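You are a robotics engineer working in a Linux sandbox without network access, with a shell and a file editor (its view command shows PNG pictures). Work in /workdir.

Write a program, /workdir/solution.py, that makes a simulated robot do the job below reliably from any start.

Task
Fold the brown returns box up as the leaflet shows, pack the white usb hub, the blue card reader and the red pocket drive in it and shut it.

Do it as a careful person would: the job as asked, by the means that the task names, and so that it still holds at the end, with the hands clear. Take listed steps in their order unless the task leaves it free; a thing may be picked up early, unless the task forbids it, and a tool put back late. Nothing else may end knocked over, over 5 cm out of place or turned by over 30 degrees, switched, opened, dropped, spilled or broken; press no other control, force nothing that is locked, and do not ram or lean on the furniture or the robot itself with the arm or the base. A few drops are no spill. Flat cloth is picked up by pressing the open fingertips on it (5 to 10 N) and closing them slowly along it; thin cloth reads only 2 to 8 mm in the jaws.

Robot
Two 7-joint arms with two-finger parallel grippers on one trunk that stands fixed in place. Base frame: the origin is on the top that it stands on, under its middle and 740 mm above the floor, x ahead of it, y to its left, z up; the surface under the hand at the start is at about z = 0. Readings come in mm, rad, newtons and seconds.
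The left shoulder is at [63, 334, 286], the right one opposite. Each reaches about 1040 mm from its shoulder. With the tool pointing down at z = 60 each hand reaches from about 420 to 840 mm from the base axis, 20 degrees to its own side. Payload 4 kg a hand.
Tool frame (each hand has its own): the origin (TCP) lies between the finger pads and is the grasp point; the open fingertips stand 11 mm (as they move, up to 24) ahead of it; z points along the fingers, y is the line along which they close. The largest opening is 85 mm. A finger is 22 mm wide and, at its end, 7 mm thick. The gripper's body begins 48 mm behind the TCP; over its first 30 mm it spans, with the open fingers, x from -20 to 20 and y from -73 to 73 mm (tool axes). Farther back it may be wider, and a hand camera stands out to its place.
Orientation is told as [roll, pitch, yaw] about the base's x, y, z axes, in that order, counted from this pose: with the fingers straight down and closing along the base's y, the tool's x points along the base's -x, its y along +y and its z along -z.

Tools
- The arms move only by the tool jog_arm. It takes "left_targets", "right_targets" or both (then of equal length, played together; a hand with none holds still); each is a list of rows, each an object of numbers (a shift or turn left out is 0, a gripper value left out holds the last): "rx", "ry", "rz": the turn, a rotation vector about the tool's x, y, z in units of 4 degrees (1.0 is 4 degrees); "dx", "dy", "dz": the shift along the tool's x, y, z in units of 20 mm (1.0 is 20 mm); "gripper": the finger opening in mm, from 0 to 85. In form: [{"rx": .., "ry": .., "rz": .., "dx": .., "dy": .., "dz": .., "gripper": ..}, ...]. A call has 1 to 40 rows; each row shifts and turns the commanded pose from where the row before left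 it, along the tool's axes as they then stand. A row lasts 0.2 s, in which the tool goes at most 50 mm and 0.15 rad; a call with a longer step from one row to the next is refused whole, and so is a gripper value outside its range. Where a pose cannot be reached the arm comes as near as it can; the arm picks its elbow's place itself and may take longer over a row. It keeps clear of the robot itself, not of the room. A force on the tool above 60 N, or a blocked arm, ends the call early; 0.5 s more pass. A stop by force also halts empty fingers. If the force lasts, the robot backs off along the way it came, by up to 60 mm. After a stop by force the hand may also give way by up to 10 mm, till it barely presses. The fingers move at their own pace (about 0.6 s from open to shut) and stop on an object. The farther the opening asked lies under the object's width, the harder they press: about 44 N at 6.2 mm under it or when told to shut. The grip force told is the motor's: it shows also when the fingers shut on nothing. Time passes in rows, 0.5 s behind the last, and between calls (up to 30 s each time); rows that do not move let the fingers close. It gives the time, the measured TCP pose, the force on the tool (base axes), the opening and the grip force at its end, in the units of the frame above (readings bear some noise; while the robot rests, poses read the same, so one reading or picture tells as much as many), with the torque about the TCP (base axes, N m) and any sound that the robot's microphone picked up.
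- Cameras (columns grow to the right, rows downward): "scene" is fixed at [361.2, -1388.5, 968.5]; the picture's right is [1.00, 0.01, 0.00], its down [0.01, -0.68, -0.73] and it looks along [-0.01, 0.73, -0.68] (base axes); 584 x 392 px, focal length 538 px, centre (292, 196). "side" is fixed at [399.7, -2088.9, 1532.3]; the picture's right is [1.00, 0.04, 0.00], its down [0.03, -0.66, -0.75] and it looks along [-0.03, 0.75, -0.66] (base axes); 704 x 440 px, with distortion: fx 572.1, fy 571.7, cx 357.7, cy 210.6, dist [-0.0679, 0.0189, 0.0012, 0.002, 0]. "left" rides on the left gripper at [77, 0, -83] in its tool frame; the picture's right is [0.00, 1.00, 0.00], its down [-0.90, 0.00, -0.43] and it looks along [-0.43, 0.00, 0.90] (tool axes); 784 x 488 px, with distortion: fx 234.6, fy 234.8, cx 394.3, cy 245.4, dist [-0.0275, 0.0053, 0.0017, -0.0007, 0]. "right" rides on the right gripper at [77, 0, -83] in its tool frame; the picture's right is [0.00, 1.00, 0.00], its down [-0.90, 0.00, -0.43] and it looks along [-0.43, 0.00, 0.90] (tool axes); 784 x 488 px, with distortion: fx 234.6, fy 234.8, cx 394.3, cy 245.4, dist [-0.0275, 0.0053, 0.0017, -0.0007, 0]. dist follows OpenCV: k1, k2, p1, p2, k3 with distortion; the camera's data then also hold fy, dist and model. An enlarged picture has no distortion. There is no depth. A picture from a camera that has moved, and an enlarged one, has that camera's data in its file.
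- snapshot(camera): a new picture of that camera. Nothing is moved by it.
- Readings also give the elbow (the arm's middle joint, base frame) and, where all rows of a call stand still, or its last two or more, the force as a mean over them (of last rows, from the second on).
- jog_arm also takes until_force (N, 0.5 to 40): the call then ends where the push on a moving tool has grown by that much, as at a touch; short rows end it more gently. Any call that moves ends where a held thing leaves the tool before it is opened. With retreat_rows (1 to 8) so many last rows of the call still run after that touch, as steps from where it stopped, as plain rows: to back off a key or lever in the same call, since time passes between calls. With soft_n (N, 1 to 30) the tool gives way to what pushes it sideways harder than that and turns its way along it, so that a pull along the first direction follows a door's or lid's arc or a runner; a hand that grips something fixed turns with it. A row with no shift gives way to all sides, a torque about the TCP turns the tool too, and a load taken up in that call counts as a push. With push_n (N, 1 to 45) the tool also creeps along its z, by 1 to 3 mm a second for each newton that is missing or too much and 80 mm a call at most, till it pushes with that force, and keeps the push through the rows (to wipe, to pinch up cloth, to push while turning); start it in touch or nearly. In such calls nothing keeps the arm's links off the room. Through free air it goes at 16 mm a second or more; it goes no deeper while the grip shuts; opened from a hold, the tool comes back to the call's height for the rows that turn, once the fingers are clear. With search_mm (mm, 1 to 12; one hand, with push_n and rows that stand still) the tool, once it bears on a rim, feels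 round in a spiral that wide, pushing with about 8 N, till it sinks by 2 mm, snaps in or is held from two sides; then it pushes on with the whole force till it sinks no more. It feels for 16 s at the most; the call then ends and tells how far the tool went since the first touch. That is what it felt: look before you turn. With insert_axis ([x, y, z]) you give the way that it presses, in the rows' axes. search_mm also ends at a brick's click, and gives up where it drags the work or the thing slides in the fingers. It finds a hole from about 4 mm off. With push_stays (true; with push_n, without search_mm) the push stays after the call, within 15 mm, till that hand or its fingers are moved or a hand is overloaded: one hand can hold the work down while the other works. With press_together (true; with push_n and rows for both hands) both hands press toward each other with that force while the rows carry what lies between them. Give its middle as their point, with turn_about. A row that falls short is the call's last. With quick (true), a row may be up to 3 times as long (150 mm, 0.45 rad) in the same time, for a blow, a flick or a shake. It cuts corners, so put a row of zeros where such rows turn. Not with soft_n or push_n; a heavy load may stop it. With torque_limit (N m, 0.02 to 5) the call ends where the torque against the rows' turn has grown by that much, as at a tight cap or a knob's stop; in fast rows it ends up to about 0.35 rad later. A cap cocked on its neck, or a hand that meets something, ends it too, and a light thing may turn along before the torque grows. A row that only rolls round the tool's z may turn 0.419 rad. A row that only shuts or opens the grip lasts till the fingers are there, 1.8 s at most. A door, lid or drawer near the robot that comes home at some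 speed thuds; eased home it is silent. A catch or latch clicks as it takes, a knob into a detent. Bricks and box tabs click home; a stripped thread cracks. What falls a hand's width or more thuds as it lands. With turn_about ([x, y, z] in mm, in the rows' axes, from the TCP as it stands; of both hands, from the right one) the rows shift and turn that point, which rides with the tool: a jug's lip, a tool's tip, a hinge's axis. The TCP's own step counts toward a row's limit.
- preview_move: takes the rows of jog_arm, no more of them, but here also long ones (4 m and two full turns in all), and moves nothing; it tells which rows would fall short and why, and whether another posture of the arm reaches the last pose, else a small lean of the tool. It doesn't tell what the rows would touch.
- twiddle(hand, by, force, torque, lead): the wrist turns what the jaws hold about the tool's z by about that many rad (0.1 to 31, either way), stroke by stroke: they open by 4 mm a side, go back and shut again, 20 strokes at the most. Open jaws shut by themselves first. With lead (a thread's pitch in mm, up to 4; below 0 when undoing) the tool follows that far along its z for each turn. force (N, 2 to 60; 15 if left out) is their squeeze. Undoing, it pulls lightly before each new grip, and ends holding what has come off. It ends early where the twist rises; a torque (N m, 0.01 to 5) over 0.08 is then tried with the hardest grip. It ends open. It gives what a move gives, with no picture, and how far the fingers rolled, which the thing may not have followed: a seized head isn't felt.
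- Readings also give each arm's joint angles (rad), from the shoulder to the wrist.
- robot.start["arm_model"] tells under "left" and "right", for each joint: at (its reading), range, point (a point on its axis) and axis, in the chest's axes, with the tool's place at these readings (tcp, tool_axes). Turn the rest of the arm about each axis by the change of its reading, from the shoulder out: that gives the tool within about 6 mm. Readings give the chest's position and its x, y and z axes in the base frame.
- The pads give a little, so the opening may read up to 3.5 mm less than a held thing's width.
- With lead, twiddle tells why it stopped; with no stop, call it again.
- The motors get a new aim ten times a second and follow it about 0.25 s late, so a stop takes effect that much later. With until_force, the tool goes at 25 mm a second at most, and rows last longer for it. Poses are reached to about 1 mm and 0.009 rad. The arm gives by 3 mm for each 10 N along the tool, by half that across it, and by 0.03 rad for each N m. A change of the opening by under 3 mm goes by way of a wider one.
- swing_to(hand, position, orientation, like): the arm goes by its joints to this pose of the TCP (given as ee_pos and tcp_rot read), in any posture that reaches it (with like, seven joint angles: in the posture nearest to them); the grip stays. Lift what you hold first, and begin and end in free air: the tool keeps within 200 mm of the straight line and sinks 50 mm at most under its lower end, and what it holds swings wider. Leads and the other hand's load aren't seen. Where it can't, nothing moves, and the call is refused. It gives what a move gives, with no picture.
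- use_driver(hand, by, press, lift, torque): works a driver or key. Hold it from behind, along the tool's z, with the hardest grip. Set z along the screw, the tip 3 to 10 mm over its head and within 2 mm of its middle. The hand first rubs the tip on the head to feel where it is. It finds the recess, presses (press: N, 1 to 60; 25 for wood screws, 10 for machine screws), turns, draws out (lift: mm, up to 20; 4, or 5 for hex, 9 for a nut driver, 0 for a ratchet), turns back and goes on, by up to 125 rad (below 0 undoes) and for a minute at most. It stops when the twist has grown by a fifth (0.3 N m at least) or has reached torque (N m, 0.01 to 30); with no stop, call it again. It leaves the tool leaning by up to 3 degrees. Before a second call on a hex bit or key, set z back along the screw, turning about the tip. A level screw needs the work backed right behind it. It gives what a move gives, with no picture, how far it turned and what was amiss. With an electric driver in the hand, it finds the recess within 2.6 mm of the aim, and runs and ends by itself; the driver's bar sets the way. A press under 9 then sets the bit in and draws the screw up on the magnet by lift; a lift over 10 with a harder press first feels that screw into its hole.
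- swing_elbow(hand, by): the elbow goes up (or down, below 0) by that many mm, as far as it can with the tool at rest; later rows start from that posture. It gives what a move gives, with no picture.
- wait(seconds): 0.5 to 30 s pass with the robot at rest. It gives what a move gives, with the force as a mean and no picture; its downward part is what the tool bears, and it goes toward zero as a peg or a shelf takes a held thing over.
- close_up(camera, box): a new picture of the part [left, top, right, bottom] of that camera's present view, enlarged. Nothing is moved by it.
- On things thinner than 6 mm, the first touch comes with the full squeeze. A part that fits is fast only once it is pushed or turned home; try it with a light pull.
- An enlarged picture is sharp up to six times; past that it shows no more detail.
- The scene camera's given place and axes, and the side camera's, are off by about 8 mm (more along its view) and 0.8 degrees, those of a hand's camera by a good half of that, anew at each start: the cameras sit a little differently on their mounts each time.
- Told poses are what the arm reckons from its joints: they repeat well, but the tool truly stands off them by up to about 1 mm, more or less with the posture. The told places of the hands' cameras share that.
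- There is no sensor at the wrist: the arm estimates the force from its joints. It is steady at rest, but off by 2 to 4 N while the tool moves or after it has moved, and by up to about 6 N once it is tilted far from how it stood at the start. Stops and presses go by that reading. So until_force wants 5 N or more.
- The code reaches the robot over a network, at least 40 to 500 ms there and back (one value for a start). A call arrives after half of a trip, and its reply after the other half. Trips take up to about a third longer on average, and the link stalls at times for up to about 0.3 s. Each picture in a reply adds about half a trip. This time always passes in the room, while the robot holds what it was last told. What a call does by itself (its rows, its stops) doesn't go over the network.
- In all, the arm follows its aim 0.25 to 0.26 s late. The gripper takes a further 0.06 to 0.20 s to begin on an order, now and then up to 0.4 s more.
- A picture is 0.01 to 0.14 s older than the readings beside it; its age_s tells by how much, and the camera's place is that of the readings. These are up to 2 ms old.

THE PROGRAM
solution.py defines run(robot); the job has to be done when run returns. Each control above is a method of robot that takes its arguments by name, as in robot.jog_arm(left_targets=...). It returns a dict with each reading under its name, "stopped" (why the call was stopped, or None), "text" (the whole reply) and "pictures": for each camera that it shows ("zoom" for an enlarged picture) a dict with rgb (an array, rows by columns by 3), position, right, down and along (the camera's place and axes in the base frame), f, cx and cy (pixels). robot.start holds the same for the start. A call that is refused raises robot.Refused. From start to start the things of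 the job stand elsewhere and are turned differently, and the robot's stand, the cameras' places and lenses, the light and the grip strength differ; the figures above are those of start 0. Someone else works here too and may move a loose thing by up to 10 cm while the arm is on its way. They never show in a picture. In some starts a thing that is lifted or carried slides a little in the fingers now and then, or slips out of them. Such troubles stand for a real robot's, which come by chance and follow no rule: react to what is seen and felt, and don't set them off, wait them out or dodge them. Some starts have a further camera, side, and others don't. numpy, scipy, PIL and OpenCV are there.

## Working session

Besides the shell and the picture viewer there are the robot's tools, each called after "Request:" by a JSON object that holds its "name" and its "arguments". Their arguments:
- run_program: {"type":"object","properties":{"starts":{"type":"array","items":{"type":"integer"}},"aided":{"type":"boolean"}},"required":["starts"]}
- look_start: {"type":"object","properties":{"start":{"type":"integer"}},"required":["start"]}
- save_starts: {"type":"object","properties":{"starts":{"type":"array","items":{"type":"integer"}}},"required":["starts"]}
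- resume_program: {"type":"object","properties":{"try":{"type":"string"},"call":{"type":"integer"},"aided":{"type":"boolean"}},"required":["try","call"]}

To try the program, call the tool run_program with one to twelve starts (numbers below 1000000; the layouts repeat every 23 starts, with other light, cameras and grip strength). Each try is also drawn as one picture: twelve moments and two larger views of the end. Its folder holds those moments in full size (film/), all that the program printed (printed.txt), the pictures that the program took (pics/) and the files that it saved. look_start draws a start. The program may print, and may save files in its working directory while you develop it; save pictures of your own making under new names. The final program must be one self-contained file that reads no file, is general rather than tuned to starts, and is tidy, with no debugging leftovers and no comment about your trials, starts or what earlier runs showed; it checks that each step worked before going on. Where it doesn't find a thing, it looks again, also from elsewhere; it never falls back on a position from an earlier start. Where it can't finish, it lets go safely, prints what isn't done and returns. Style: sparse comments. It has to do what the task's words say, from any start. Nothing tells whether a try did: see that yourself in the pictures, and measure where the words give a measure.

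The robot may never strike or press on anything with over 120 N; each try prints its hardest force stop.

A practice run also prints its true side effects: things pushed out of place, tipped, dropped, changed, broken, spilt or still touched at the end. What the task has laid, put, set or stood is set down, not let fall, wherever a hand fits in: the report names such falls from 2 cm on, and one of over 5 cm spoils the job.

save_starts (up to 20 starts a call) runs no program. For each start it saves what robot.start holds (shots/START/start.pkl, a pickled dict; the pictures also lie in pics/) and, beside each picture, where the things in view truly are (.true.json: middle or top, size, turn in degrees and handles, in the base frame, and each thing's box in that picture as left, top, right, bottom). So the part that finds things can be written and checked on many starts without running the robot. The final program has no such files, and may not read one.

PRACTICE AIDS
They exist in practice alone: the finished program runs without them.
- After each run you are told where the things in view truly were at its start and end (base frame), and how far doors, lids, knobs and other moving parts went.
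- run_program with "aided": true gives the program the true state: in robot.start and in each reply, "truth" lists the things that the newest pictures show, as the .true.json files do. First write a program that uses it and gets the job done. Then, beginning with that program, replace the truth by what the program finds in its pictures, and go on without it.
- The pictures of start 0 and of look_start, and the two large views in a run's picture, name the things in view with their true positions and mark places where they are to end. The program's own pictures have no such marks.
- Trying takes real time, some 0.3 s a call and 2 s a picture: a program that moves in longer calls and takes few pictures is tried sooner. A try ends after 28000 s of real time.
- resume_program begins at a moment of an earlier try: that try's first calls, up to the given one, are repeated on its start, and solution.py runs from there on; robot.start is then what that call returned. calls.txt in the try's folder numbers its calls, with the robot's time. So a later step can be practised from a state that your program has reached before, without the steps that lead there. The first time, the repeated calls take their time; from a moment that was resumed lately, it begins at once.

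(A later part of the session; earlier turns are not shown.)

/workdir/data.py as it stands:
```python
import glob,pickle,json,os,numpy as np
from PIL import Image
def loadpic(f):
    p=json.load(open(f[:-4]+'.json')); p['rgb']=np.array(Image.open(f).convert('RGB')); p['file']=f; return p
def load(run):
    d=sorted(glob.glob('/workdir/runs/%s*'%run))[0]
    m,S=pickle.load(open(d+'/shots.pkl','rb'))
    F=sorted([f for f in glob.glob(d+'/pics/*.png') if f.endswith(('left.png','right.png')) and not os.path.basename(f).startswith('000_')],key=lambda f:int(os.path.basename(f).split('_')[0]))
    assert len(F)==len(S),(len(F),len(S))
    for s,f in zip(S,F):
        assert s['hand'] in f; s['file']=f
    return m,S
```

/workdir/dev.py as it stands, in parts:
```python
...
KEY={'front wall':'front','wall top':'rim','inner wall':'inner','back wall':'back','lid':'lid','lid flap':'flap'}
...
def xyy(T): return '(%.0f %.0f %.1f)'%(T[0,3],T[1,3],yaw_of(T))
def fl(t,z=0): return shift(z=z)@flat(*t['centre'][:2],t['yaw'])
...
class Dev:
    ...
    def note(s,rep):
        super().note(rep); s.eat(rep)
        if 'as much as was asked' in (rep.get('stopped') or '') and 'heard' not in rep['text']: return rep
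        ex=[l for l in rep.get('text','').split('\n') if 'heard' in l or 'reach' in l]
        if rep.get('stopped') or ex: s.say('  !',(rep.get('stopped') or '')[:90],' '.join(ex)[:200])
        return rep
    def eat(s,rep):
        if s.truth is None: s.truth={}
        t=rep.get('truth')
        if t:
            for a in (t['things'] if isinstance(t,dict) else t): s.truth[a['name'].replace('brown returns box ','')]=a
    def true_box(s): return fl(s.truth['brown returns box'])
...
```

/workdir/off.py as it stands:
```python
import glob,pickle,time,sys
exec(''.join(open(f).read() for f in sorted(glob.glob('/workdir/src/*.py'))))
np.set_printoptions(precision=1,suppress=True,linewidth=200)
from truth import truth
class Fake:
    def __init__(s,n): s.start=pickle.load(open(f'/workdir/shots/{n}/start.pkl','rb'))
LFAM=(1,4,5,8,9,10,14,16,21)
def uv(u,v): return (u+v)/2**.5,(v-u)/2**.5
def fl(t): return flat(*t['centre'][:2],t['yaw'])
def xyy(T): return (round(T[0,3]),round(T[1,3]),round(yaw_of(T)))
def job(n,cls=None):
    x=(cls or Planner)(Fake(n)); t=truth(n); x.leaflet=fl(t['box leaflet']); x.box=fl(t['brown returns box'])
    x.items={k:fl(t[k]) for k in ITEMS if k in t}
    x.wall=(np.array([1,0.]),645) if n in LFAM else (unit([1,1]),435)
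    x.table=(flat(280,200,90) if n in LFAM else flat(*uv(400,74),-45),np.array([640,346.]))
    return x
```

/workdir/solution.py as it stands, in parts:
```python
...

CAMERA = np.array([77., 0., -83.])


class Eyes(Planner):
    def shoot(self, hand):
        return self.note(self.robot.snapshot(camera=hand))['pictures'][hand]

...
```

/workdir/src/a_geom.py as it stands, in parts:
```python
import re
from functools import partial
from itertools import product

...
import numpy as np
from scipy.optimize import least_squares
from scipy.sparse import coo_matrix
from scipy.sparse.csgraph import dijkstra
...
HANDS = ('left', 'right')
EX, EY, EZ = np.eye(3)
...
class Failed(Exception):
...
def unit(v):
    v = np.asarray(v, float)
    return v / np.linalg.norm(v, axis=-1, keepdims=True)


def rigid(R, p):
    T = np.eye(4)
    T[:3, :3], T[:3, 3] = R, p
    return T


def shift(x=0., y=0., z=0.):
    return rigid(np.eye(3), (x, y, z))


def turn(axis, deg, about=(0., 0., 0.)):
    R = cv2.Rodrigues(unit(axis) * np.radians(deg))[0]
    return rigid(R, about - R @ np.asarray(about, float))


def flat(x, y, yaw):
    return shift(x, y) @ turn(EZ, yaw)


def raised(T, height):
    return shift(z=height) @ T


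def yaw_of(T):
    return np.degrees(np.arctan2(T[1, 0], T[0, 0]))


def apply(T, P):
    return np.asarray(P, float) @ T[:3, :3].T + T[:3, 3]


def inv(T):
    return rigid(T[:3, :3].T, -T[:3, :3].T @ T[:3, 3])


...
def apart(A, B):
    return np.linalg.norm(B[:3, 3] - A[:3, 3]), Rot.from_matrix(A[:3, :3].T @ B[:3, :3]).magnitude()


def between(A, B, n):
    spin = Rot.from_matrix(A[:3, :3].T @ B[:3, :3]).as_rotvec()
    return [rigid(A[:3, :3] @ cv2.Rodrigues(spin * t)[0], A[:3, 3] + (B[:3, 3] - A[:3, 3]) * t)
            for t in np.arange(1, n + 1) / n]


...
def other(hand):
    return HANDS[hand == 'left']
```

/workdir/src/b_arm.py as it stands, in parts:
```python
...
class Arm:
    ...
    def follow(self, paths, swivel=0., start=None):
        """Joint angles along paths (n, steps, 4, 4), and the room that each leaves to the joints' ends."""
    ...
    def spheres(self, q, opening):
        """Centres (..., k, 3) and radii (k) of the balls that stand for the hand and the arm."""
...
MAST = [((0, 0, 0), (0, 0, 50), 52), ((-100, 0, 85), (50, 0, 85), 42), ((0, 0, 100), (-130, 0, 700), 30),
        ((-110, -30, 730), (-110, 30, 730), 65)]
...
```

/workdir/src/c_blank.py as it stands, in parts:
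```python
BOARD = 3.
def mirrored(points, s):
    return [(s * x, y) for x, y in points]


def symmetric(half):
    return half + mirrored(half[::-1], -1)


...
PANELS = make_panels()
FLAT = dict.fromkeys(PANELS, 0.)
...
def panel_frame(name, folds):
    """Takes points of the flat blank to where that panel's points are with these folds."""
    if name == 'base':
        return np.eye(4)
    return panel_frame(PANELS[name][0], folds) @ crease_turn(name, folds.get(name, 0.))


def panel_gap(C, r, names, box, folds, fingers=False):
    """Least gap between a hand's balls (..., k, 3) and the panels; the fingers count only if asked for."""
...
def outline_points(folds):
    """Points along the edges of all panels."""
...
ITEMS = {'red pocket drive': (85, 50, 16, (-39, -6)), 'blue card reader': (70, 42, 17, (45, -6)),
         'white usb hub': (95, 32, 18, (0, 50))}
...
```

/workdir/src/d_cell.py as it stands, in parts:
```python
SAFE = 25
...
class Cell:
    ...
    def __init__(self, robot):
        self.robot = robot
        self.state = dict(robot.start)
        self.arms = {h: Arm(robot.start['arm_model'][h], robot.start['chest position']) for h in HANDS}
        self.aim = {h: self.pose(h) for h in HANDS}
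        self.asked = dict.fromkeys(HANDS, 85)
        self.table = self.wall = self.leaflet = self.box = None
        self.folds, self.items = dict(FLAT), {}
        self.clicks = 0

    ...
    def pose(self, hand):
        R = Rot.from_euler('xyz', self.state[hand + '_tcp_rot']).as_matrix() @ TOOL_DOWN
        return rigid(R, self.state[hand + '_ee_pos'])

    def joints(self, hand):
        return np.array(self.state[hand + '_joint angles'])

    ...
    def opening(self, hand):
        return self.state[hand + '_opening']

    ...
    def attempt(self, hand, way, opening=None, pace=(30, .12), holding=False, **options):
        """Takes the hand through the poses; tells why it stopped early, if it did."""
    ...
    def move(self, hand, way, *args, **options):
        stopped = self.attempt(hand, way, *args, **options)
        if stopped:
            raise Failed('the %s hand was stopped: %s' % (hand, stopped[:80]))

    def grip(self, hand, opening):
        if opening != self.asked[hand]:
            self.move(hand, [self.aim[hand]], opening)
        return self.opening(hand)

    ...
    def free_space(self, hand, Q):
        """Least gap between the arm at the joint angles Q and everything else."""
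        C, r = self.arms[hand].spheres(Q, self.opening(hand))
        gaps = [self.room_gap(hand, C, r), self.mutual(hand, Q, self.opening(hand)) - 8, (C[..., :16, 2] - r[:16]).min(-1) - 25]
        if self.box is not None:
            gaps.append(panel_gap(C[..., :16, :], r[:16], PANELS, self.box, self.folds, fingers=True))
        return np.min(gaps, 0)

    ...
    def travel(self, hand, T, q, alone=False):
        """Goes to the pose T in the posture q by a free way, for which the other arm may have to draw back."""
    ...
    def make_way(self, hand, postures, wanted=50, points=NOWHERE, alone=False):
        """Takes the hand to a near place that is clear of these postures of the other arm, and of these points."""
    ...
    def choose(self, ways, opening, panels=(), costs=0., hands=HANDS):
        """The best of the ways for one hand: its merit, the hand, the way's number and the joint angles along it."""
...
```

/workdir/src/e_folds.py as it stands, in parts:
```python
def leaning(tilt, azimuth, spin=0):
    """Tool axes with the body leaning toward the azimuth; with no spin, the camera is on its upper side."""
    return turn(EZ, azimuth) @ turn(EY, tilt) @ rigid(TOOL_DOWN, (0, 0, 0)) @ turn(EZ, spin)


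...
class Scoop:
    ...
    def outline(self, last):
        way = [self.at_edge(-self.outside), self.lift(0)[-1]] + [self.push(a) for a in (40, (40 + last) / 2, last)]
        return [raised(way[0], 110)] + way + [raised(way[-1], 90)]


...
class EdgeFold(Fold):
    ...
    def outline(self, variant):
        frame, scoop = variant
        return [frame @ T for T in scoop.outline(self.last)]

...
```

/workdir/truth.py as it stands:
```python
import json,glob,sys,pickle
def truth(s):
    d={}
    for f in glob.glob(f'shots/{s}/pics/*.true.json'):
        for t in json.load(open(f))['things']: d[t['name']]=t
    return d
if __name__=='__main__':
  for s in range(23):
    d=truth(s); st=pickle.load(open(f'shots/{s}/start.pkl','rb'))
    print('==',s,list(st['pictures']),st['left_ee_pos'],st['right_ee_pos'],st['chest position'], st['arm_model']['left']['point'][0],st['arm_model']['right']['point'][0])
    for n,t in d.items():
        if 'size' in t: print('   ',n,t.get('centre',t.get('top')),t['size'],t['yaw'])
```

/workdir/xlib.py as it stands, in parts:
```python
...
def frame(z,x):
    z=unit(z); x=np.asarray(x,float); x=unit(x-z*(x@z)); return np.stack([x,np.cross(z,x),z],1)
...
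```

```bash
cd /workdir && cat > src/g1_view.py <<'E'


MOUNT_SPREAD = np.array([3, 3, 7, .35, .35, .35])


def sort_colours(a, b, light):
    """From the logarithms of red/green, blue/green and green, each counted from the table's own."""
    table = (abs(a) < .13) & (abs(b + .08) < .21) & (light > -1.8)
    card = (abs(a - .47) < .16) & (b < .45 - 1.2 * a) & (light > -2.2)
    return {'table': table, 'card': card, 'off': ~table, 'ground': table | card,
            'white': (abs(a - .26) < .09) & (abs(b - .16) < .11) & (light > -.5),
            'red': (a > .52) & (b > -.15) & (light > -2), 'blue': (a < .13) & (b > .3) & (light > -1.5)}


def hidden(eye, P, C, r):
    """Which of the points lie behind the balls."""
    rays, to = unit(P - eye), C - eye
    along = rays @ to.T
    behind = (along > 0) & (along < np.linalg.norm(P - eye, axis=-1)[..., None]) & (np.sum(to * to, 1) - along ** 2 < r ** 2)
    return behind[..., np.linalg.norm(to, axis=1) > r + 15].any(-1)


class View:
    """An undistorted picture, sorted into colours where the robot does not hide the table.
    Views of one camera share its tints and the error of its mount."""

    def __init__(self, picture, tints, mount, balls):
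        self.f = np.array([picture['f'], picture.get('fy', picture['f'])])
        self.centre = np.array([picture['cx'], picture['cy']]) - .5
        self.told = rigid(np.transpose([picture[k] for k in ('right', 'down', 'along')]), picture['position'])
        self.mount, rgb = mount, picture['rgb']
        self.size = np.array(rgb.shape[1::-1])
        if picture.get('dist') is not None:
            lens = np.vstack([np.column_stack([np.diag(self.f), self.centre]), EZ])
            rgb = cv2.undistort(rgb, lens, np.array(picture['dist']))
        r, g, b = np.moveaxis(np.log(cv2.GaussianBlur(rgb.astype('f4'), (0, 0), .7) + 2), -1, 0)
        shade = np.stack([r - g, b - g, g])
        green = shade[:, (r < g - .06) & (b < g + .05) & (b > r - .15) & (g > 3.7)]
        if green.shape[1] > .02 * g.size:
            tints.append(np.median(green, 1))
        tint = np.median(tints or [(-.24, -.18, 4.6)], 0)
        rays = (np.stack(np.meshgrid(*(np.arange(2, n, 4) for n in self.size)), -1) - self.centre) / self.f
        far = apply(self.told, np.dstack([rays, np.ones(rays.shape[:2])]) * 5000)
        free = cv2.resize(hidden(self.told[:3, 3], far, *balls).astype('u1'), g.shape[::-1]) == 0
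        self.colours = {name: mask & free for name, mask in sort_colours(*shade - tint[:, None, None]).items()}

    def project(self, P, mount=None):
        """Pixels, and pixels per mm; the latter is 0 for what is not in front of the camera."""
        mount = self.mount if mount is None else mount
        local = apply(inv(self.told @ rigid(cv2.Rodrigues(np.radians(mount[3:]))[0], mount[:3])), P)
        depth = np.maximum(local[..., 2], 10)
        return local[..., :2] / depth[..., None] * self.f + self.centre, np.where(depth > 10, self.f[0] / depth, 0)

    def read(self, image, pixels):
        u, v = np.moveaxis(np.clip(pixels + 1.5, 0, self.size + 1).astype(int), -1, 0)
        return np.pad(image, 1)[v, u]

    def at(self, image, P):
        pixels, scale = self.project(P)
        return self.read(image, pixels) * (scale > 0)

    def silhouette(self, slabs):
        """Stretches of the slabs' edges that bound the whole: number, face, pixel, outward normal, pixels per mm."""
        mask = np.zeros(self.size[::-1], 'u1')
        for part in slabs:
            pixels, scale = self.project(part)
            if scale.any():
                cv2.fillConvexPoly(mask, cv2.convexHull((pixels[scale > 0] * 8).astype('i4')), 1, shift=3)
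        (A, a), (B, b) = (self.project(np.concatenate([np.roll(part, k, 0) for part in slabs])) for k in (0, 1))
        number = np.tile(np.nonzero((a * b).all(1))[0], 2)
        normal = unit((A - B)[number].sum(1)[:, ::-1] * (1, -1) + 1e-9) * np.repeat((1, -1), len(number) // 2)[:, None]
        middle, scale = self.project(stretches(slabs))
        face = np.argmax(np.sum(middle[number] * normal[:, None], -1), 1)
        pixel = middle[number, face]
        keep = (np.abs(pixel - self.size / 2) < self.size / 2 - 5).all(1)
        for out in (2, 4):
            keep &= self.read(mask, pixel + out * normal) == 0
        return number[keep], face[keep], pixel[keep], normal[keep], scale[number, face][keep]

    def edges(self, pixel, normal, reach, inside, outside):
        """How many pixels outward from each point the one colour gives way to the other; nan where it does not."""
        t = np.arange(-60, 60.1, .5)
        lines = (pixel[:, None] + t[:, None] * normal[:, None]).astype('f4')
        sign = self.colours[inside].astype('f4') - self.colours[outside]
        s = cv2.remap(cv2.GaussianBlur(sign, (0, 0), .9), lines, None, cv2.INTER_LINEAR)
        crossing = (s > 0) & (np.roll(s, -1, 1) <= 0) & (np.roll(s, 5, 1) > .4) & (np.roll(s, -6, 1) < -.4)
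        far = np.where(crossing, np.abs(t), 999)
        rows, k = np.arange(len(s)), np.argmin(far[:, :-1], 1)
        offset = t[k] + .5 * s[rows, k] / np.maximum(s[rows, k] - s[rows, k + 1], 1e-6)
        return np.where(far[rows, k] < np.minimum(reach + 1, 55), offset, np.nan)


def slab(outline, thickness, spacing):
    """Nodes (n, 2, 3) round the lower and the upper face of a convex slab."""
    nodes = np.concatenate([np.linspace(a, b, 1 + int(np.hypot(*np.subtract(a, b)) / spacing), endpoint=False)
                            for a, b in zip(outline, outline[1:] + outline[:1])])
    return np.stack([np.column_stack([nodes, np.full(len(nodes), z)]) for z in (0, thickness)], 1)


def stretches(slabs):
    return np.concatenate([(part + np.roll(part, 1, 0)) / 2 for part in slabs])


def numbers(T, *more):
    return np.array([T[0, 3], T[1, 3], yaw_of(T), *more])


def spots(frame, half, step):
    return apply(frame, [(x, y, 0) for x in np.arange(-half[0], half[0], step) for y in np.arange(-half[1], half[1], step)])


class Shape:
    """A thing's slabs as a function of its numbers, of which the first are x, y and yaw."""

    def __init__(self, parts, inside, outside, grain, enough=0, full_turn=360):
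        self.parts, self.inside, self.outside = parts, inside, outside
        self.grain, self.enough, self.yaws = grain, enough, range(0, full_turn, 10)

    def slabs(self, x):
        return [apply(flat(*x[:3]), part) for part in self.parts(x[3:])]

    def fit(self, views, x, spread, reaches=(24, 12, 6, 4, 3), mounts=()):
        """Moves the numbers, and these cameras' mounts, till the silhouette lies on the edges in the views."""
        n, prior = len(x), np.concatenate([x, *(0 * m for m in mounts)])
        x, spread = np.concatenate([x, *mounts]), np.concatenate([spread, *[MOUNT_SPREAD] * len(mounts)])
        for reach in reaches:
            slabs, rows = self.slabs(x[:n]), [np.zeros((0, len(x) + 1))]
            nudged = np.array([stretches(self.slabs(x[:n] + .1 * d)) for d in np.eye(n)])
            for view in views:
                number, face, pixel, normal, scale = view.silhouette(slabs)
                if not len(number):
                    continue
                change = np.zeros((len(x), len(number), 2))
                change[:n] = view.project(nudged[:, number, face])[0] - pixel
                for k in (n + 6 * i for i, mount in enumerate(mounts) if mount is view.mount):
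                    points = stretches(slabs)[number, face]
                    change[k:k + 6] = [view.project(points, view.mount + .1 * d)[0] - pixel for d in np.eye(6)]
                offset = view.edges(pixel, normal, reach * scale, self.inside, self.outside)
                row = np.column_stack([np.sum(change * normal, -1).T * 10, offset]) / np.hypot(.5, .7 * scale)[:, None]
                rows.append(row[np.isfinite(offset)])
            J, r, step = np.concatenate(rows)[:, :-1], np.concatenate(rows)[:, -1], 0 * x
            for _ in range(5):
                weighted = J.T * .3 / (1 + ((r - J @ step) / (reach / 2.5)) ** 2)
                step = np.linalg.solve(weighted @ J + np.diag(spread ** -2.), weighted @ r + (prior - x) / spread ** 2)
            x = x + step
            for i, mount in enumerate(mounts):
                mount[:] = x[n + 6 * i:n + 6 * i + 6]
        return x[:n]

    def verdict(self, views, x, slack=2):
        """How many stretches of the silhouette the views bear out, and how many they contradict."""
        slabs, good, bad = self.slabs(x), 0, 0
        for view in views:
            _, _, pixel, normal, scale = view.silhouette(slabs)
            step = normal * (1.5 + slack * scale[:, None])
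            own, rest = view.colours[self.inside], view.colours[self.outside]
            good += np.sum(view.read(own, pixel - step) & view.read(rest, pixel + step))
            bad += np.sum(view.read(rest, pixel - step) | view.read(own, pixel + step))
        return good, bad

    def contradicted(self, views, x, slack=5):
        good, bad = self.verdict(views, x, slack)
        return bad > self.enough / 4 + good / 5

    def best(self, views, guesses, spread, slack=2):
        """The fit that the views bear out best, the first guess being favoured; None if they bear out none."""
        fits = [self.fit(views, x, spread, np.maximum(slack, (self.grain * 1.2, self.grain * .7, 6, 4, 3))) for x in guesses]
        good, bad = np.transpose([self.verdict(views, x, slack) for x in fits])
        merit = np.where((good >= self.enough) & (bad < good / 5), (good - 3 * bad) / (good + bad + 30), -9)
        merit[0] += .03
        return fits[np.argmax(merit)] if merit.max() > -8 else None

    def search(self, views, more, frame, half, count=5):
        """The few places in this rectangle where the thing's colour is seen inside it and the ground's around it."""
        parts = [part[:, 1] for part in self.parts(more)]
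        inner = np.concatenate([.7 * part + .3 * part.mean(0) for part in parts])
        outer = np.concatenate([part + unit(part - part.mean(0)) * self.grain for part in parts]) * (1, 1, 0)
        for part in parts:
            hull = cv2.convexHull(part[:, :2].astype('f4'))
            outer = outer[[cv2.pointPolygonTest(hull, (u, v), True) < -self.grain / 3 for u, v, _ in outer.tolist()]]
        inner, outer = (points[::1 + len(points) // 50] for points in (inner, outer))
        images = [[view.colours[colour].astype('f4') for colour in (self.inside, self.outside)] for view in views]
        places = spots(frame, half, self.grain * .8)
        places = places[sum(view.at(own - rest, places + 5 * EZ) for view, (own, rest) in zip(views, images)) >= 0]
        merit, yaws, found = np.zeros((len(places), len(self.yaws))), np.array(self.yaws), []
        for view, (own, rest) in zip(views, images):
            for (k, yaw), (points, image) in product(enumerate(yaws), ((inner, 2 * own - 2 * rest), (outer, rest - own / 2))):
                merit[:, k] += view.at(image, apply(flat(0, 0, yaw), points) + places[:, None]).mean(1)
        for _ in range(min(count, len(places))):
            i, k = np.unravel_index(np.argmax(merit), merit.shape)
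            found.append(np.array([*places[i, :2], yaws[k], *more]))
            merit[np.ix_(np.linalg.norm(places - places[i], axis=1) < 2 * self.grain, np.cos(np.radians(yaws - yaws[k])) > .9)] = -99
        return found


def item_shape(name):
    length, width, height, _ = ITEMS[name]
    block = slab(symmetric([(length / 2, -width / 2), (length / 2, width / 2)]), height, 6) + EZ * BOARD / 2
    return Shape(lambda _: [block], name.split()[0], 'ground', 10, 18, 180)


CREASES = [name for name in PANELS if name != 'base']
CARD = [(name, slab(panel[3], BOARD, 9)) for name, panel in PANELS.items()] + \
       [('inner', slab(mirrored([(37.5, -190), (70.5, -190), (70.5, -196), (37.5, -196)], s), BOARD, 9)) for s in (-1, 1)]
SHEET = slab(symmetric([(210, 0), (210, 305)]), 2, 15)
STAND = [apply(shift(0, -96.5) @ turn(EX, 60.2), SHEET), apply(shift(0, -96.5), SHEET * (1, .633, 1))]
BOX = Shape(lambda angles: [apply(panel_frame(name, dict(zip(CREASES, angles))), part) for name, part in CARD],
            'card', 'table', 20, 60)
LEAFLET = Shape(lambda _: STAND, 'white', 'table', 30, 25)
TABLE = Shape(lambda half: [slab(symmetric([(1, -1), (1, 1)]), 0, .04) * (*half, 1)], 'table', 'off', 30)
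SHAPES = {name: item_shape(name) for name in ITEMS}
E
cat > src/g2_eyes.py <<'E'


class Sight(Planner):
    """Makes out the things in the pictures."""

    def __init__(self, robot):
        super().__init__(robot)
        self.tints = {camera: [] for camera in robot.start['pictures']}
        self.mounts = {camera: np.zeros(6) for camera in robot.start['pictures']}

    def body(self):
        parts = [self.arms[hand].spheres(self.joints(hand), self.opening(hand)) for hand in HANDS]
        parts += [(np.linspace(a, b, 16), np.full(16, size)) for a, b, size in MAST]
        return tuple(map(np.concatenate, zip(*parts)))

    def shoot(self, camera):
        picture = self.note(self.robot.snapshot(camera=camera))['pictures'][camera]
        return View(picture, self.tints[camera], self.mounts[camera], self.body())

    def find_table(self, views, slack):
        P = spots(np.eye(4), (1500, 1500), 10)
        votes = sum(view.at(view.colours['table'] * 3 - view.colours['off'], P) for view in views)
        mask = cv2.morphologyEx((votes > 0).reshape(300, 300).astype('u1'), cv2.MORPH_OPEN, np.ones((4, 4), 'u1'))
        count, labels = cv2.connectedComponents(cv2.dilate(mask, np.ones((15, 15), 'u1')))
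        if count < 2:
            return False
        top = (labels * mask).ravel() == 1 + np.argmax(np.bincount(labels[mask > 0])[1:])
        centre, size, yaw = cv2.minAreaRect(P[top, :2].astype('f4'))
        x = TABLE.fit(views, np.array([*centre, yaw, *np.divide(size, 2)]), np.array([20, 20, 3, 20, 20]),
                      np.maximum(slack, (50, 30, 16, 8)))
        self.table = flat(*x[:3]), x[3:]
        return True

    def find_leaflet(self, views, slack):
        """The wall runs along the table's edge behind it."""
        x = LEAFLET.best(views, LEAFLET.search(views, (), *self.table), np.array([30, 30, 10]), slack)
        if x is not None:
            self.leaflet, (frame, half) = flat(*x), self.table
            sides = [(s * frame[:2, k], s * frame[:2, k] @ frame[:2, 3] + half[k] + 10) for k in (0, 1) for s in (1, -1)]
            self.wall = max(sides, key=lambda side: side[0] @ self.leaflet[:2, 1])
        return x is not None

    def box_numbers(self, folds=None):
        return numbers(self.box, *((folds or self.folds)[name] for name in CREASES))

    def find_box(self, views, before=None, slack=2):
        """Each crease lies somewhere between its angle before and its expected one."""
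        now, was = (np.array([folds[name] for name in CREASES]) for folds in (self.folds, before or self.folds))
        shares = (1, .75, .5, .25, 0, 1.15) if (now != was).any() else (1,)
        spread = np.concatenate([(20, 20, 8), np.where(now != was, 8, np.where(np.abs(now) > 3, 2, .3))])
        x = None
        if self.box is not None:
            x = BOX.best(views, [numbers(self.box, *(was + t * (now - was))) for t in shares], spread, slack)
        if x is None:
            places = BOX.search(views, now, *self.table, count=4)
            x = BOX.best(views, [np.append(p[:3], was + t * (now - was)) for p in places for t in shares[::2]], spread, slack)
        if x is not None:
            self.box, self.folds = flat(*x[:3]), {'base': 0, **dict(zip(CREASES, x[3:]))}
        return x is not None

    def find_item(self, name, views):
        """Tells whether the item is seen; one that is seen not to be in its place is forgotten."""
        shape, spread, x = SHAPES[name], np.array([20, 20, 15]), None
        if name in self.items:
            x = shape.best(views, [numbers(self.items[name])], spread)
            if x is None and not shape.contradicted(views, numbers(self.items[name])):
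                return False
        if x is None:
            self.items.pop(name, None)
            x = shape.best(views, shape.search(views, (), *self.table), spread)
        if x is not None:
            on_card = panel_gap(np.array([[*x[:2], 0]]), np.ones(1), PANELS, self.box, self.folds, fingers=True) < -10
            self.items[name] = raised(flat(*x), BOARD * on_card)
        return x is not None


class Eyes(Sight):
    """Takes the hands' cameras to where they see what is wanted."""

    def rise(self, hand):
        here, arm = self.pose(hand), self.arms[hand]
        inward = unit(arm.base - here[:3, 3] * (1, 1, 0))
        for height, back in product((180, 130, 80), (0, 60, 120, 180)):
            way = [raised(here, 70), shift(*inward * back + EZ * height) @ here]
            Q, room = arm.follow(np.array([way]), start=self.joints(hand))
            if room[0] > .15 and self.free_space(hand, Q[0]).min() > SAFE:
                return self.move(hand, way)

    def hover(self, points, height, earlier, hands=HANDS, offsets=None):
        """A view of the points from above, unlike those from the earlier poses; None if no hand gets one."""
        centre = (points.min(0) + points.max(0)) / 2 * (1, 1, 0)
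        if offsets is None:
            offsets = [0 * EX] + [apply(turn(EZ, bearing), EX * radius) for radius in (80, 170, 300) for bearing in range(0, 360, 45)]
        columns = [np.linspace(arm.base, arm.base + 300 * EZ, 8) for arm in self.arms.values()]
        columns = np.concatenate(columns + [np.linspace(a, b, 12) for a, b, _ in MAST[::2]])
        poses, costs = [], []
        for offset, azimuth in product(offsets, range(0, 360, 30)):
            eye = centre + offset + height * EZ
            aim = turn(np.cross(EZ, offset + 1e-6), np.degrees(np.arctan2(np.linalg.norm(offset), height)))
            poses.append(shift(*eye) @ aim @ leaning(8, azimuth) @ shift(*-CAMERA))
            x, y, z = apply(inv(poses[-1] @ shift(*CAMERA) @ turn(EY, -25.6)), points).T
            seen = (np.abs(y) < 1.5 * z) & (x < .95 * z) & (x > -.15 * z) & ~hidden(eye, points, columns, np.full(len(columns), 45))
            costs.append(np.linalg.norm(offset) / 6 + 100 * (1 - seen.mean()) +
                         sum(80 * np.exp(-np.dot(apart(poses[-1], T), (1 / 400, 1 / 1.2))) for T in earlier))
        best = self.choose(np.array(poses)[:, None], 85, PANELS, costs, hands)
        if best is None:
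            return None
        _, hand, i, Q = best
        earlier.append(poses[i])
        cone = np.concatenate([points + t * (apply(poses[i], CAMERA) - points) for t in (.1, .35, .6)])
        cone = cone[np.linalg.norm((cone - self.arms[other(hand)].base)[:, :2], axis=1) > 200]
        try:
            with suppress(Failed):
                self.make_way(other(hand), Q, points=cone)
            self.travel(hand, poses[i], Q[0])
            self.grip(hand, 85)
        except Failed as trouble:
            print('Trouble:', trouble)
            return None
        return self.shoot(hand)

    def box_views(self, hands=HANDS, scales=(1, 1, 1.2, 1.2, 1, 1.3), **options):
        points, earlier = outline_points(self.folds), []
        height = 230 + .32 * np.ptp(points[:, 1]) + .6 * max(0, points[:, 2].max() - 60)
        views = (self.hover(apply(self.box, points), height * scale, earlier, hands, **options) for scale in scales)
        return filter(None, views)

    def calibrate(self):
        """Learns how the hands' cameras sit on their mounts, from views of the flat blank that have to agree."""
        spread, mounts = np.array([20, 20, 8] + [.01] * len(CREASES)), [self.mounts[hand] for hand in HANDS]
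        for _ in range(3):
            views = [view for hand in HANDS for view in self.box_views([hand], (1, 1, .6, .6))]
            if views and self.find_box(views[-3:], slack=10):
                x = BOX.fit(views, self.box_numbers(FLAT), spread, (20, 12, 8, 6, 4, 3, 3), mounts)
                if not any(BOX.contradicted([view], x) for view in views):
                    self.box, self.folds = flat(*x[:3]), dict(FLAT)
                    return views
            for mount in mounts:
                mount[:] = 0
        raise Failed('the views of the blank do not agree')

    def survey(self):
        for hand in HANDS:
            self.rise(hand)
        views = [self.shoot(camera) for camera in self.mounts]
        for spin in (80, -160, 210, None):
            if self.find_table(views, 25) and self.find_leaflet(views, 20) and self.find_box(views, slack=20):
                break
            if spin is None:
                raise Failed('the table, the leaflet or the blank is not to be seen')
            for hand in HANDS:
                self.attempt(hand, between(self.aim[hand], self.aim[hand] @ turn(EZ, spin / 2), 1))
                views.append(self.shoot(hand))
        views = [view for view in views if any(view.mount is self.mounts[hand] for hand in HANDS)] + self.calibrate()
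        self.find_table(views, 0)
        self.find_leaflet(views, 4)
        for name in ITEMS:
            self.find_item(name, views)
        self.hunt()

    def hunt(self):
        """Looks all over the table for the items whose place is not known."""
        (frame, half), earlier = self.table, []
        along = np.eye(3)[np.argmax(half)] * half.max()
        for k in (None, .6, -.6, 0, .8, -.8, None, .3, -.3):
            lost = [name for name in ITEMS if name not in self.items]
            if not lost:
                return
            centre = self.box if k is None else frame @ shift(*k * along)
            view = self.hover(spots(centre, (200, 200), 80), 380, earlier)
            for name in lost if view else ():
                self.find_item(name, [view])
        if len(self.items) < len(ITEMS):
            raise Failed('the %s is not to be seen' % ' and the '.join(set(ITEMS) - set(self.items)))

    def overlook(self, expected=None, **options):
        """Looks at the box, whose expected folds may or may not have been made, and at what lies around it."""
        before, self.folds = self.folds, {**self.folds, **(expected or {})}
        for view in self.box_views(**options):
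            if self.find_box([view], before):
                break
        else:
            raise Failed('the box is not to be made out')
        if LEAFLET.contradicted([view], numbers(self.leaflet), 10):
            self.find_leaflet([view], 4)
        for name in ITEMS:
            if not self.packed(name):
                self.find_item(name, [view])
        self.hunt()

    def glance(self, hand):
        """The box's place as this hand sees it from where it is."""
        views = [self.shoot(hand)]
        if BOX.contradicted(views, self.box_numbers()):
            raise Failed('the box is not where it was')
        return flat(*BOX.fit(views, self.box_numbers(), np.array([2, 2, .6] + [.01] * len(CREASES)), (6, 4, 3))[:3])

    def spot(self, name, hand):
        """Looks for an item with the hand that is over it; tells whether it is still where it was."""
        before = self.items[name]
        if not self.find_item(name, [self.shoot(hand)]):
            self.items.pop(name, None)
            self.hunt()
            return False
        return np.linalg.norm(self.items[name][:2, 3] - before[:2, 3]) < 15

    def packed(self, name):
        if name not in self.items or self.folds['back'] < 20:
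            return False
        length, width, *_ = ITEMS[name]
        corners = apply(inv(self.box) @ self.items[name], [(x * length, y * width, 0) for x in (-.5, .5) for y in (-.5, .5)])
        return bool((np.abs(corners[:, :2] - (0, 4)) < (90, 72)).all())
E
python3 - <<'E'
s=open('/workdir/src/a_geom.py').read()
s=s.replace("import re\n","import re\nfrom contextlib import suppress\n").replace("from scipy.optimize import least_squares\n","")
open('/workdir/src/a_geom.py','w').write(s)
s=open('/workdir/src/g2_eyes.py').read()
s=s.replace("\n\nclass Sight","\n\nCAMERA = np.array([77., 0., -83.])\n\n\nclass Sight",1)
open('/workdir/src/g2_eyes.py','w').write(s)
E
cat > p3.py <<'E'
from off import *
from data import *
from dev import KEY,short
def true_box(s): return fl(s['truth']['brown returns box'])
def tfolds(s): return {**FLAT,**{KEY.get(a,a):v['now'] for a,v in s['truth'].items() if 'now' in v}}
def seer(run):
    m,S=load(run); x=Sight(Fake(0)); x.arms={h:Arm(m[h],(0,.2,285.8)) for h in HANDS}
    return x,S
def view_of(x,s):
    x.state.update(s['state']); v=View(loadpic(s['file']),x.tints[s['hand']],x.mounts[s['hand']],x.body()); v.file=s['file']; return v
def err(T,t,sym=360):
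    d=numbers(T)-numbers(fl(t)); d[2]=(d[2]+sym/2)%sym-sym/2; return d
def draw(view,shape,x,k=2,im=None):
    if im is None:
        p=loadpic(view.file); K=np.vstack([np.column_stack([np.diag(view.f),view.centre]),EZ])
        im=cv2.undistort(p['rgb'],K,np.array(p['dist'])) if p.get('dist') is not None else p['rgb']
        free=view.colours['table']|view.colours['off']; im=np.where(free[...,None],im,im//2+(0,0,70)).astype('u1')
        im=cv2.resize(im,None,fx=k,fy=k,interpolation=cv2.INTER_CUBIC)
    _,_,px,nm,sc=view.silhouette(shape.slabs(x))
    if len(px):
      off=view.edges(px,nm,4*sc,shape.inside,shape.outside)
      for q,o in zip(px,off): cv2.circle(im,tuple(((q+.5)*k*4-2).astype(int)),5,(255,0,0) if np.isnan(o) else (255,255,0),-1,cv2.LINE_AA,2)
    return im
def sheet(ims,cols,f='v/a.png'):
    ims=list(ims)+[ims[0]*0]*(-len(ims)%cols); Image.fromarray(np.vstack([np.hstack(ims[i:i+cols]) for i in range(0,len(ims),cols)])).save(f)
E
cat > p7.py <<'E'
from p3 import *
for n in map(int,sys.argv[1:]):
    x=Sight(Fake(n)); t=truth(n); st=x.robot.start; t0=time.time()
    V=[View(p,x.tints[c],x.mounts[c],x.body()) for c,p in st['pictures'].items()]
    if not x.find_table(V,25): print(n,'no table'); continue
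    a=x.find_leaflet(V,20); b=x.find_box(V,slack=20)
    print(n,len(V),xyy(x.table[0]),x.table[1],a and (x.wall[0],round(x.wall[1])),'leaflet',a and (err(x.leaflet,t['box leaflet']),*map(int,LEAFLET.verdict(V,numbers(x.leaflet),20))),'box',b and (err(x.box,t['brown returns box']),*map(int,BOX.verdict(V,x.box_numbers(),20))),'%.0fs'%(time.time()-t0),flush=True)
E
export OMP_NUM_THREADS=1; (python3 p7.py $(seq 0 22) > /tmp/a.txt 2>&1 & python3 p7.py $(seq 100 119) > /tmp/b.txt 2>&1; wait); cat /tmp/a.txt /tmp/b.txt | sed 's/array//g'
```

```text
0 4 (345, -219, 46) [358.9 647.5] (([0.7, 0.7]), 453) leaflet (([-0.8,  3.8,  1. ]), 300, 7) box (([0.7, 1.7, 0.6]), 454, 16) 3s
1 4 (688, 44, 76) [682.8 831.1] (([ 1. , -0.2]), 1498) leaflet (([ 0.3,  0.8, -0.2]), 157, 8) box (([ 5. , -9.8, -0.5]), 185, 12) 7s
2 4 (341, -212, 45) [351.8 662. ] (([0.7, 0.7]), 452) leaflet (([1.8, 0. , 0.4]), 225, 13) box (([ 1.2, -2.3, -0.2]), 366, 20) 3s
3 4 (281, -156, 45) [349.  635.1] (([0.7, 0.7]), 449) leaflet (([ 7.1, -6.1,  0.5]), 181, 9) box (([-1.8, -0.7,  0.1]), 458, 15) 3s
4 4 (683, 323, 90) [1140.1  742.6] False leaflet False box False 11s
5 4 (286, 216, 90) [671.3 351.2] (([ 1., -0.]), 647) leaflet (([ 0.9, -4. , -0.4]), 272, 16) box (([-1.8,  1.3,  0.8]), 271, 21) 3s
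6 4 (344, -219, 45) [349.5 655.3] (([0.7, 0.7]), 446) leaflet (([ 3.2, -0.1, -0. ]), 231, 13) box (([ 2. ,  0.9, -0.3]), 322, 22) 3s
7 4 (375, -259, 44) [348.3 618.1] (([0.7, 0.7]), 445) leaflet (([-0.3, -3.7, -0.2]), 155, 6) box (([  3.5, -11.2,  -0.6]), 479, 43) 3s
8 4 (280, 150, 90) [647.7 355.1] (([1., 0.]), 646) leaflet (([ 2.8,  0.8, -0.4]), 178, 7) box (([-0.6,  2.3, -0.4]), 326, 8) 3s
9 4 (280, 196, 90) [643.7 352.6] (([1., 0.]), 644) leaflet (([2.3, 0.9, 0.8]), 208, 10) box (([ 0.3, -0.7,  0.3]), 238, 17) 3s
10 4 (288, 220, 0) [352.6 661.4] (([1., 0.]), 651) leaflet (([ 1. , 10.9, -0.4]), 226, 19) box (([ 0.8, 14.1, -0.7]), 216, 40) 3s
11 4 (342, -215, 45) [347.5 651.4] (([0.7, 0.7]), 448) leaflet (([-11.2,   0.8,  -0. ]), 228, 12) box (([-6.7, -2. , -2.4]), 298, 24) 3s
12 4 (278, -100, 44) [375.6 680.7] False leaflet False box False 3s
13 4 (360, -222, 45) [351.8 648.9] (([0.7, 0.7]), 462) leaflet (([ 5. , -4.2,  0.8]), 189, 6) box (([ 5.1, -2.1,  0. ]), 451, 31) 3s
14 4 (282, 211, 0) [357.8 662.9] (([1., 0.]), 650) leaflet (([ 1.8, -2.6, -0.4]), 232, 15) box False 3s
15 4 (352, -218, 45) [348.3 654.9] (([0.7, 0.7]), 452) leaflet (([ 4.5,  2.7, -0.2]), 199, 6) box (([ 5.9,  4.5, -1.2]), 342, 19) 3s
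16 4 (352, 185, 64) [721.3 818. ] False leaflet False box (([-2.5,  6.2,  0.4]), 201, 16) 7s
17 4 (349, -217, 45) [349.6 652.2] (([0.7, 0.7]), 453) leaflet (([1.5, 1. , 0.4]), 166, 12) box (([-0.3,  0.6,  0.1]), 369, 21) 3s
18 4 (834, 294, 47) [1103.9  642.7] False leaflet False box False 8s
19 4 (353, -223, 44) [346.2 642.2] (([0.7, 0.7]), 452) leaflet (([4.7, 0.5, 0.2]), 169, 1) box (([ 2. ,  2.6, -0.7]), 391, 11) 3s
20 4 (340, -213, 45) [351.6 655.7] (([0.7, 0.7]), 452) leaflet (([1.3, 1.6, 0.7]), 268, 9) box (([ 2.2,  2.4, -0.2]), 461, 43) 3s
21 4 (276, 227, 90) [628.8 355.6] (([1., 0.]), 644) leaflet (([-5.1, -0.3,  0. ]), 220, 25) box (([-5.9, -4.1, -0.2]), 246, 21) 3s
22 4 (347, -217, 45) [353.5 653.6] (([0.7, 0.7]), 456) leaflet (([ 3.1,  4.6, -2.2]), 208, 5) box (([ 1.7,  2.7, -1. ]), 417, 12) 3s
100 4 (280, 138, 91) [645.1 357. ] (([1., 0.]), 648) leaflet (([3.5, 1.9, 0.3]), 208, 9) box (([ 2.3, -1.4,  0. ]), 305, 13) 4s
101 4 (284, 206, 1) [350.1 643. ] (([1., 0.]), 646) leaflet (([-4.7,  3.9,  0.3]), 173, 32) box False 3s
102 4 (288, 216, 0) [348. 661.] (([1., 0.]), 647) leaflet (([ 3.7,  6.3, -0.5]), 223, 12) box (([4.4, 0.2, 1.3]), 216, 17) 3s
103 4 (345, -227, 45) [352.2 656.1] (([0.7, 0.7]), 445) leaflet (([-1.7, -2.6, -0.3]), 233, 10) box (([-1.8, -6.9,  0. ]), 401, 45) 3s
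104 4 (282, -151, 45) [348.2 645. ] (([0.7, 0.7]), 451) leaflet (([ 5.4, -2.7,  0.2]), 119, 0) box (([ 2.7, -1.5, -0.2]), 302, 14) 3s
105 4 (350, -235, 46) [350.5 647.5] (([0.7, 0.7]), 438) leaflet (([-3.3, -8.4,  0.9]), 266, 16) box (([-3. , -7.2,  0.3]), 422, 15) 3s
106 4 (286, 190, 90) [638.5 352. ] (([1., 0.]), 648) leaflet (([ 0.5, -3.8, -0.2]), 179, 13) box (([-0.4, -3.5, -0.7]), 370, 17) 3s
107 4 (405, -232, 45) [384.5 686. ] False leaflet False box False 3s
108 4 (282, -153, 91) [311.3 351.4] (([1., 0.]), 641) leaflet (([ 0.1, -1.9, -0.2]), 157, 6) box (([-0.7, -5.2,  1.7]), 233, 33) 2s
109 4 (345, -218, 45) [348.7 649.5] (([0.7, 0.7]), 450) leaflet (([-0.5, -0.7, -0.6]), 193, 7) box (([-2.9,  1.9, -0.1]), 345, 13) 3s
110 4 (378, -256, 45) [349.1 603.6] (([0.7, 0.7]), 443) leaflet (([ 3.3, -3.8,  1.3]), 193, 24) box (([ 0. , -1.8,  0.5]), 449, 16) 3s
111 4 (337, -212, 45) [352.9 655.1] (([0.7, 0.7]), 450) leaflet (([ 1.6, -1.8, -0.1]), 156, 7) box (([-1.4, -2.2, -0.8]), 372, 17) 3s
112 4 (338, -244, 45) [347.2 639.3] (([0.7, 0.7]), 427) leaflet (([-1.1, -4.8,  0.4]), 244, 17) box (([-0.3, -3.3, -0.6]), 408, 52) 3s
113 4 (285, 246, 0) [350.3 649.8] (([ 1., -0.]), 645) leaflet (([ 3. , -3.2, -0.6]), 275, 9) box (([ 4.6, -0.8, -0.3]), 298, 19) 3s
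114 4 (347, -225, 45) [350.9 652.1] (([0.7, 0.7]), 445) leaflet (([ 1.5, -0.7, -0.8]), 236, 4) box (([ 0.8, -1.7, -0.2]), 460, 19) 3s
115 4 (210, 140, 0) [1316.6 1039.6] False leaflet False box (([-3.5,  1.3,  0.9]), 238, 20) 12s
116 4 (263, 180, 91) [635.5 367.9] False leaflet False box False 3s
117 4 (345, -218, 45) [348.  657.5] False leaflet False box (([ 6.5, -1.3, -0.9]), 380, 70) 3s
118 4 (268, -142, 45) [347.9 653.6] (([0.7, 0.7]), 446) leaflet (([-1.8,  2.4,  0.5]), 202, 24) box (([-2.6,  1.8,  0.2]), 372, 16) 3s
119 4 (285, 201, 0) [356.2 655.1] (([1., 0.]), 652) leaflet (([-2.7,  4.8, -0.2]), 120, 8) box (([-3.1,  4. , -0.5]), 250, 33) 3s
```

```bash
cd /workdir && python3 - <<'E'
s=open('src/g1_view.py').read()
s=s.replace("""        green = shade[:, (r < g - .06) & (b < g + .05) & (b > r - .15) & (g > 3.7)]
        if green.shape[1] > .02 * g.size:
            tints.append(np.median(green, 1))
        tint = np.median(tints or [(-.24, -.18, 4.6)], 0)
""","""        lit = (b < g + .05) & (b > r - .15) & (g > 3.9)
        greenest = np.percentile(np.where(lit, r - g, 0), 2)
        if greenest < -.14:
            tints.append(np.median(shade[:, lit & (r - g < greenest + .1)], 1))
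        tint = np.median(tints or [(-.24, -.18, 4.6)], 0)
""")
s=s.replace('''    def silhouette(self, slabs):
        """Stretches of the slabs' edges that bound the whole: number, face, pixel, outward normal, pixels per mm."""
        mask = np.zeros(self.size[::-1], 'u1')
        for part in slabs:
            pixels, scale = self.project(part)
            if scale.any():
                cv2.fillConvexPoly(mask, cv2.convexHull((pixels[scale > 0] * 8).astype('i4')), 1, shift=3)
''','''    def covered(self, slabs):
        mask = np.zeros(self.size[::-1], 'u1')
        for part in slabs:
            pixels, scale = self.project(part)
            if scale.any():
                cv2.fillConvexPoly(mask, cv2.convexHull((pixels[scale > 0] * 8).astype('i4')), 1, shift=3)
        return mask > 0

    def silhouette(self, slabs):
        """Stretches of the slabs' edges that bound the whole: number, face, pixel, outward normal, pixels per mm."""
        mask = self.covered(slabs)
''')
s=s.replace("keep &= self.read(mask, pixel + out * normal) == 0","keep &= ~self.read(mask, pixel + out * normal)")
s=s.replace("""            own, rest = view.colours[self.inside], view.colours[self.outside]
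            good += np.sum(view.read(own, pixel - step) & view.read(rest, pixel + step))
            bad += np.sum(view.read(rest, pixel - step) | view.read(own, pixel + step))
""","""            own, rest, mask = view.colours[self.inside], view.colours[self.outside], view.covered(slabs)
            good += np.sum(view.read(own, pixel - step) & view.read(rest, pixel + step))
            bad += np.sum(view.read(rest & mask, pixel - step) | view.read(own & ~mask, pixel + step))
""")
s=s.replace("(bad < good / 5), (good","(bad < good * (.18 + slack / 100)), (good")
open('src/g1_view.py','w').write(s)
s=open('src/g2_eyes.py').read()
s=s.replace("view.colours['table'] * 3 - view","view.colours['table'] * 2 - view")
open('src/g2_eyes.py','w').write(s)
E
export OMP_NUM_THREADS=1; (python3 p7.py $(seq 0 22) > /tmp/a.txt 2>&1 & python3 p7.py $(seq 100 119) > /tmp/b.txt 2>&1; wait); cat /tmp/a.txt /tmp/b.txt | sed 's/array//g; s/[][()]//g; s/  */ /g'
```

```text
0 4 345, -220, 46 358.7 646.8 0.7, 0.7, 452 leaflet -0.8, 3.6, 1. , 295, 4 box 0.7, 1.7, 0.6, 453, 9 3s
1 4 294, 194, 90 648.8 349.1 1., 0., 653 leaflet 0.8, -0.7, -0.2, 201, 11 box 6.2, -9.9, -0.8, 266, 9 3s
2 4 341, -212, 45 351.6 662. 0.7, 0.7, 452 leaflet 1.9, -0.1, 0.4, 223, 7 box 1.2, -2.3, -0.2, 370, 9 3s
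3 4 281, -156, 45 349. 635. 0.7, 0.7, 449 leaflet 7.1, -6.6, 0.5, 187, 9 box -2. , -0.6, 0.2, 457, 4 3s
4 4 290, 215, 0 349.4 657.6 1., -0., 648 leaflet 0.9, -4.8, 0.2, 126, 34 box 1.2, -1.6, -0.5, 228, 15 3s
5 4 286, 216, 90 671.2 351.2 1., -0., 647 leaflet 1. , -4.1, -0.4, 274, 16 box -1.9, 1.6, 0.8, 273, 13 3s
6 4 344, -219, 45 349.4 655.2 0.7, 0.7, 446 leaflet 3.4, -0.1, -0.2, 230, 5 box 1.6, 0.7, -0.2, 319, 16 3s
7 4 378, -262, 44 348.1 614.1 0.7, 0.7, 445 leaflet -0.4, -3.8, -0.2, 160, 5 box 3.7, -11.3, -0.5, 484, 27 3s
8 4 280, 150, 90 647.6 354.9 1., 0., 646 leaflet 2.7, 0.8, -0.4, 177, 8 box -0.5, 2.3, -0.4, 323, 1 3s
9 4 280, 196, 90 643.5 352.6 1., 0., 644 leaflet 2.1, 0.7, 0.8, 203, 7 box 0.3, -0.5, 0.3, 234, 7 3s
10 4 288, 220, 90 660.9 352.1 1., 0., 650 leaflet 0.7, 11.2, -0.5, 227, 17 box 0.7, 14.1, -0.7, 214, 23 3s
11 4 342, -215, 45 347.2 651.1 0.7, 0.7, 448 leaflet -11.4, 0.5, -0.1, 230, 13 box -6.2, -1. , -2.3, 300, 12 3s
12 4 278, -100, 44 375.6 680.7 False leaflet False box False 3s
13 4 360, -222, 45 351.7 648.8 0.7, 0.7, 462 leaflet 5.1, -4.2, 0.8, 190, 5 box 5.1, -2.1, 0. , 448, 10 3s
14 4 282, 211, 0 357.2 662.4 1., 0., 649 leaflet 1.4, -2.9, -0.3, 230, 12 box 1.4, 2.1, -0.3, 277, 58 3s
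15 4 352, -218, 45 348.3 654.9 0.7, 0.7, 452 leaflet 4.3, 2.5, -0.1, 198, 4 box 5.8, 4.4, -1.3, 342, 7 3s
16 4 287, 198, 0 349.4 646. 1., 0., 648 leaflet -1.4, 3.9, 0.1, 168, 6 box -1. , 3.9, 0.5, 300, 3 3s
17 4 399, -261, 44 348.5 580.8 0.7, 0.7, 460 leaflet 1.4, 0.7, 0.5, 145, 9 box -0.1, 3. , 0.1, 283, 8 3s
18 4 319, -250, 47 355.5 642.7 False leaflet False box -78.2, 113.1, -176.3, 386, 102 3s
19 4 353, -223, 44 346.1 641.9 0.7, 0.7, 452 leaflet 4.8, 0.5, 0.2, 164, 1 box 2. , 2.6, -0.7, 395, 7 3s
20 4 341, -214, 45 350.9 654.5 0.7, 0.7, 452 leaflet 1.2, 1.7, 0.6, 272, 7 box 2. , 2.5, -0.2, 461, 31 3s
21 4 276, 227, 0 355.5 628.7 1., 0., 643 leaflet -5. , -0.4, 0.1, 220, 20 box -5.7, -4.1, -0.1, 248, 8 3s
22 4 347, -217, 45 353.5 653.6 0.7, 0.7, 456 leaflet 3. , 4.6, -2.2, 208, 2 box 1.6, 2.7, -1. , 414, 4 3s
100 4 280, 138, 91 645. 357. 1., 0., 648 leaflet 3.6, 1.9, 0.3, 206, 8 box 2.3, -1.5, 0.1, 307, 9 3s
101 4 284, 206, 1 349.7 643. 1., 0., 647 leaflet -4.8, 3.9, 0.4, 172, 33 box -8.7, 143.1, -179. , 149, 50 3s
102 4 288, 216, 90 660.9 348. 1., 0., 647 leaflet 3.7, 6.4, -0.5, 226, 10 box 4.4, 0.1, 1.3, 215, 13 3s
103 4 345, -227, 45 351.9 655.8 0.7, 0.7, 444 leaflet -1.7, -2.6, -0.3, 233, 5 box -1.8, -6.9, 0. , 399, 33 3s
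104 4 282, -150, 45 348.1 644.8 0.7, 0.7, 451 leaflet 5.4, -2.7, 0.2, 116, 0 box 2.7, -1.5, -0.2, 302, 3 3s
105 4 350, -235, 46 350.5 647.5 0.7, 0.7, 438 leaflet -3.4, -8.4, 0.8, 262, 13 box -3.2, -7.1, 0.3, 417, 8 3s
106 4 286, 190, 90 638.5 352. 1., 0., 648 leaflet 0.5, -3.8, -0.2, 177, 9 box -0.4, -3.5, -0.7, 371, 6 3s
107 4 378, -258, 45 346.7 687.4 False leaflet False box -0.8, 0.4, -0.8, 291, 71 3s
108 4 282, -236, 1 352. 228.6 False leaflet False box False 2s
109 4 345, -217, 45 348.7 649.5 0.7, 0.7, 450 leaflet -0.5, -0.6, -0.6, 189, 6 box -2.9, 1.9, -0.1, 346, 5 3s
110 4 378, -256, 45 349.1 603.1 0.7, 0.7, 443 leaflet 3.1, -3.9, 1.4, 200, 23 box -0.1, -1.7, 0.6, 443, 8 3s
111 4 337, -212, 45 352.5 655.1 0.7, 0.7, 450 leaflet 1.6, -1.8, -0.1, 155, 7 box -1.4, -2.2, -0.8, 369, 9 3s
112 4 337, -242, 46 340.3 641.1 0.7, 0.7, 412 leaflet -1. , -4.8, 0.4, 247, 15 box -0.3, -3.3, -0.6, 401, 33 3s
113 4 285, 245, 90 649.7 350.2 1., -0., 645 leaflet 2.8, -3.2, -0.7, 276, 6 box 4.6, -0.8, -0.3, 296, 9 3s
114 4 347, -225, 45 350.9 652.1 0.7, 0.7, 445 leaflet 1.4, -0.8, -0.8, 237, 4 box 0.8, -1.6, -0.1, 462, 6 3s
115 4 342, -223, 45 354.4 648. 0.7, 0.7, 446 leaflet -2.5, 1.6, 0.8, 221, 3 box -3.7, -0.5, 1.1, 347, 8 3s
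116 4 263, 180, 91 635.7 367.1 1., 0., 644 leaflet 1.2, -0.4, -0.3, 141, 52 box False 3s
117 4 345, -218, 45 347.9 657.5 0.7, 0.7, 449 leaflet 5.6, -0.1, -0.5, 252, 69 box 6.6, -1.2, -0.9, 380, 61 3s
118 4 268, -142, 45 347.9 653.5 0.7, 0.7, 446 leaflet -1.7, 2.4, 0.5, 202, 21 box -2.5, 1.7, 0.2, 371, 6 3s
119 4 285, 201, 90 655.1 356.2 1., 0., 652 leaflet -2.7, 4.9, -0.3, 119, 4 box -3.2, 3.9, -0.5, 250, 20 3s
```

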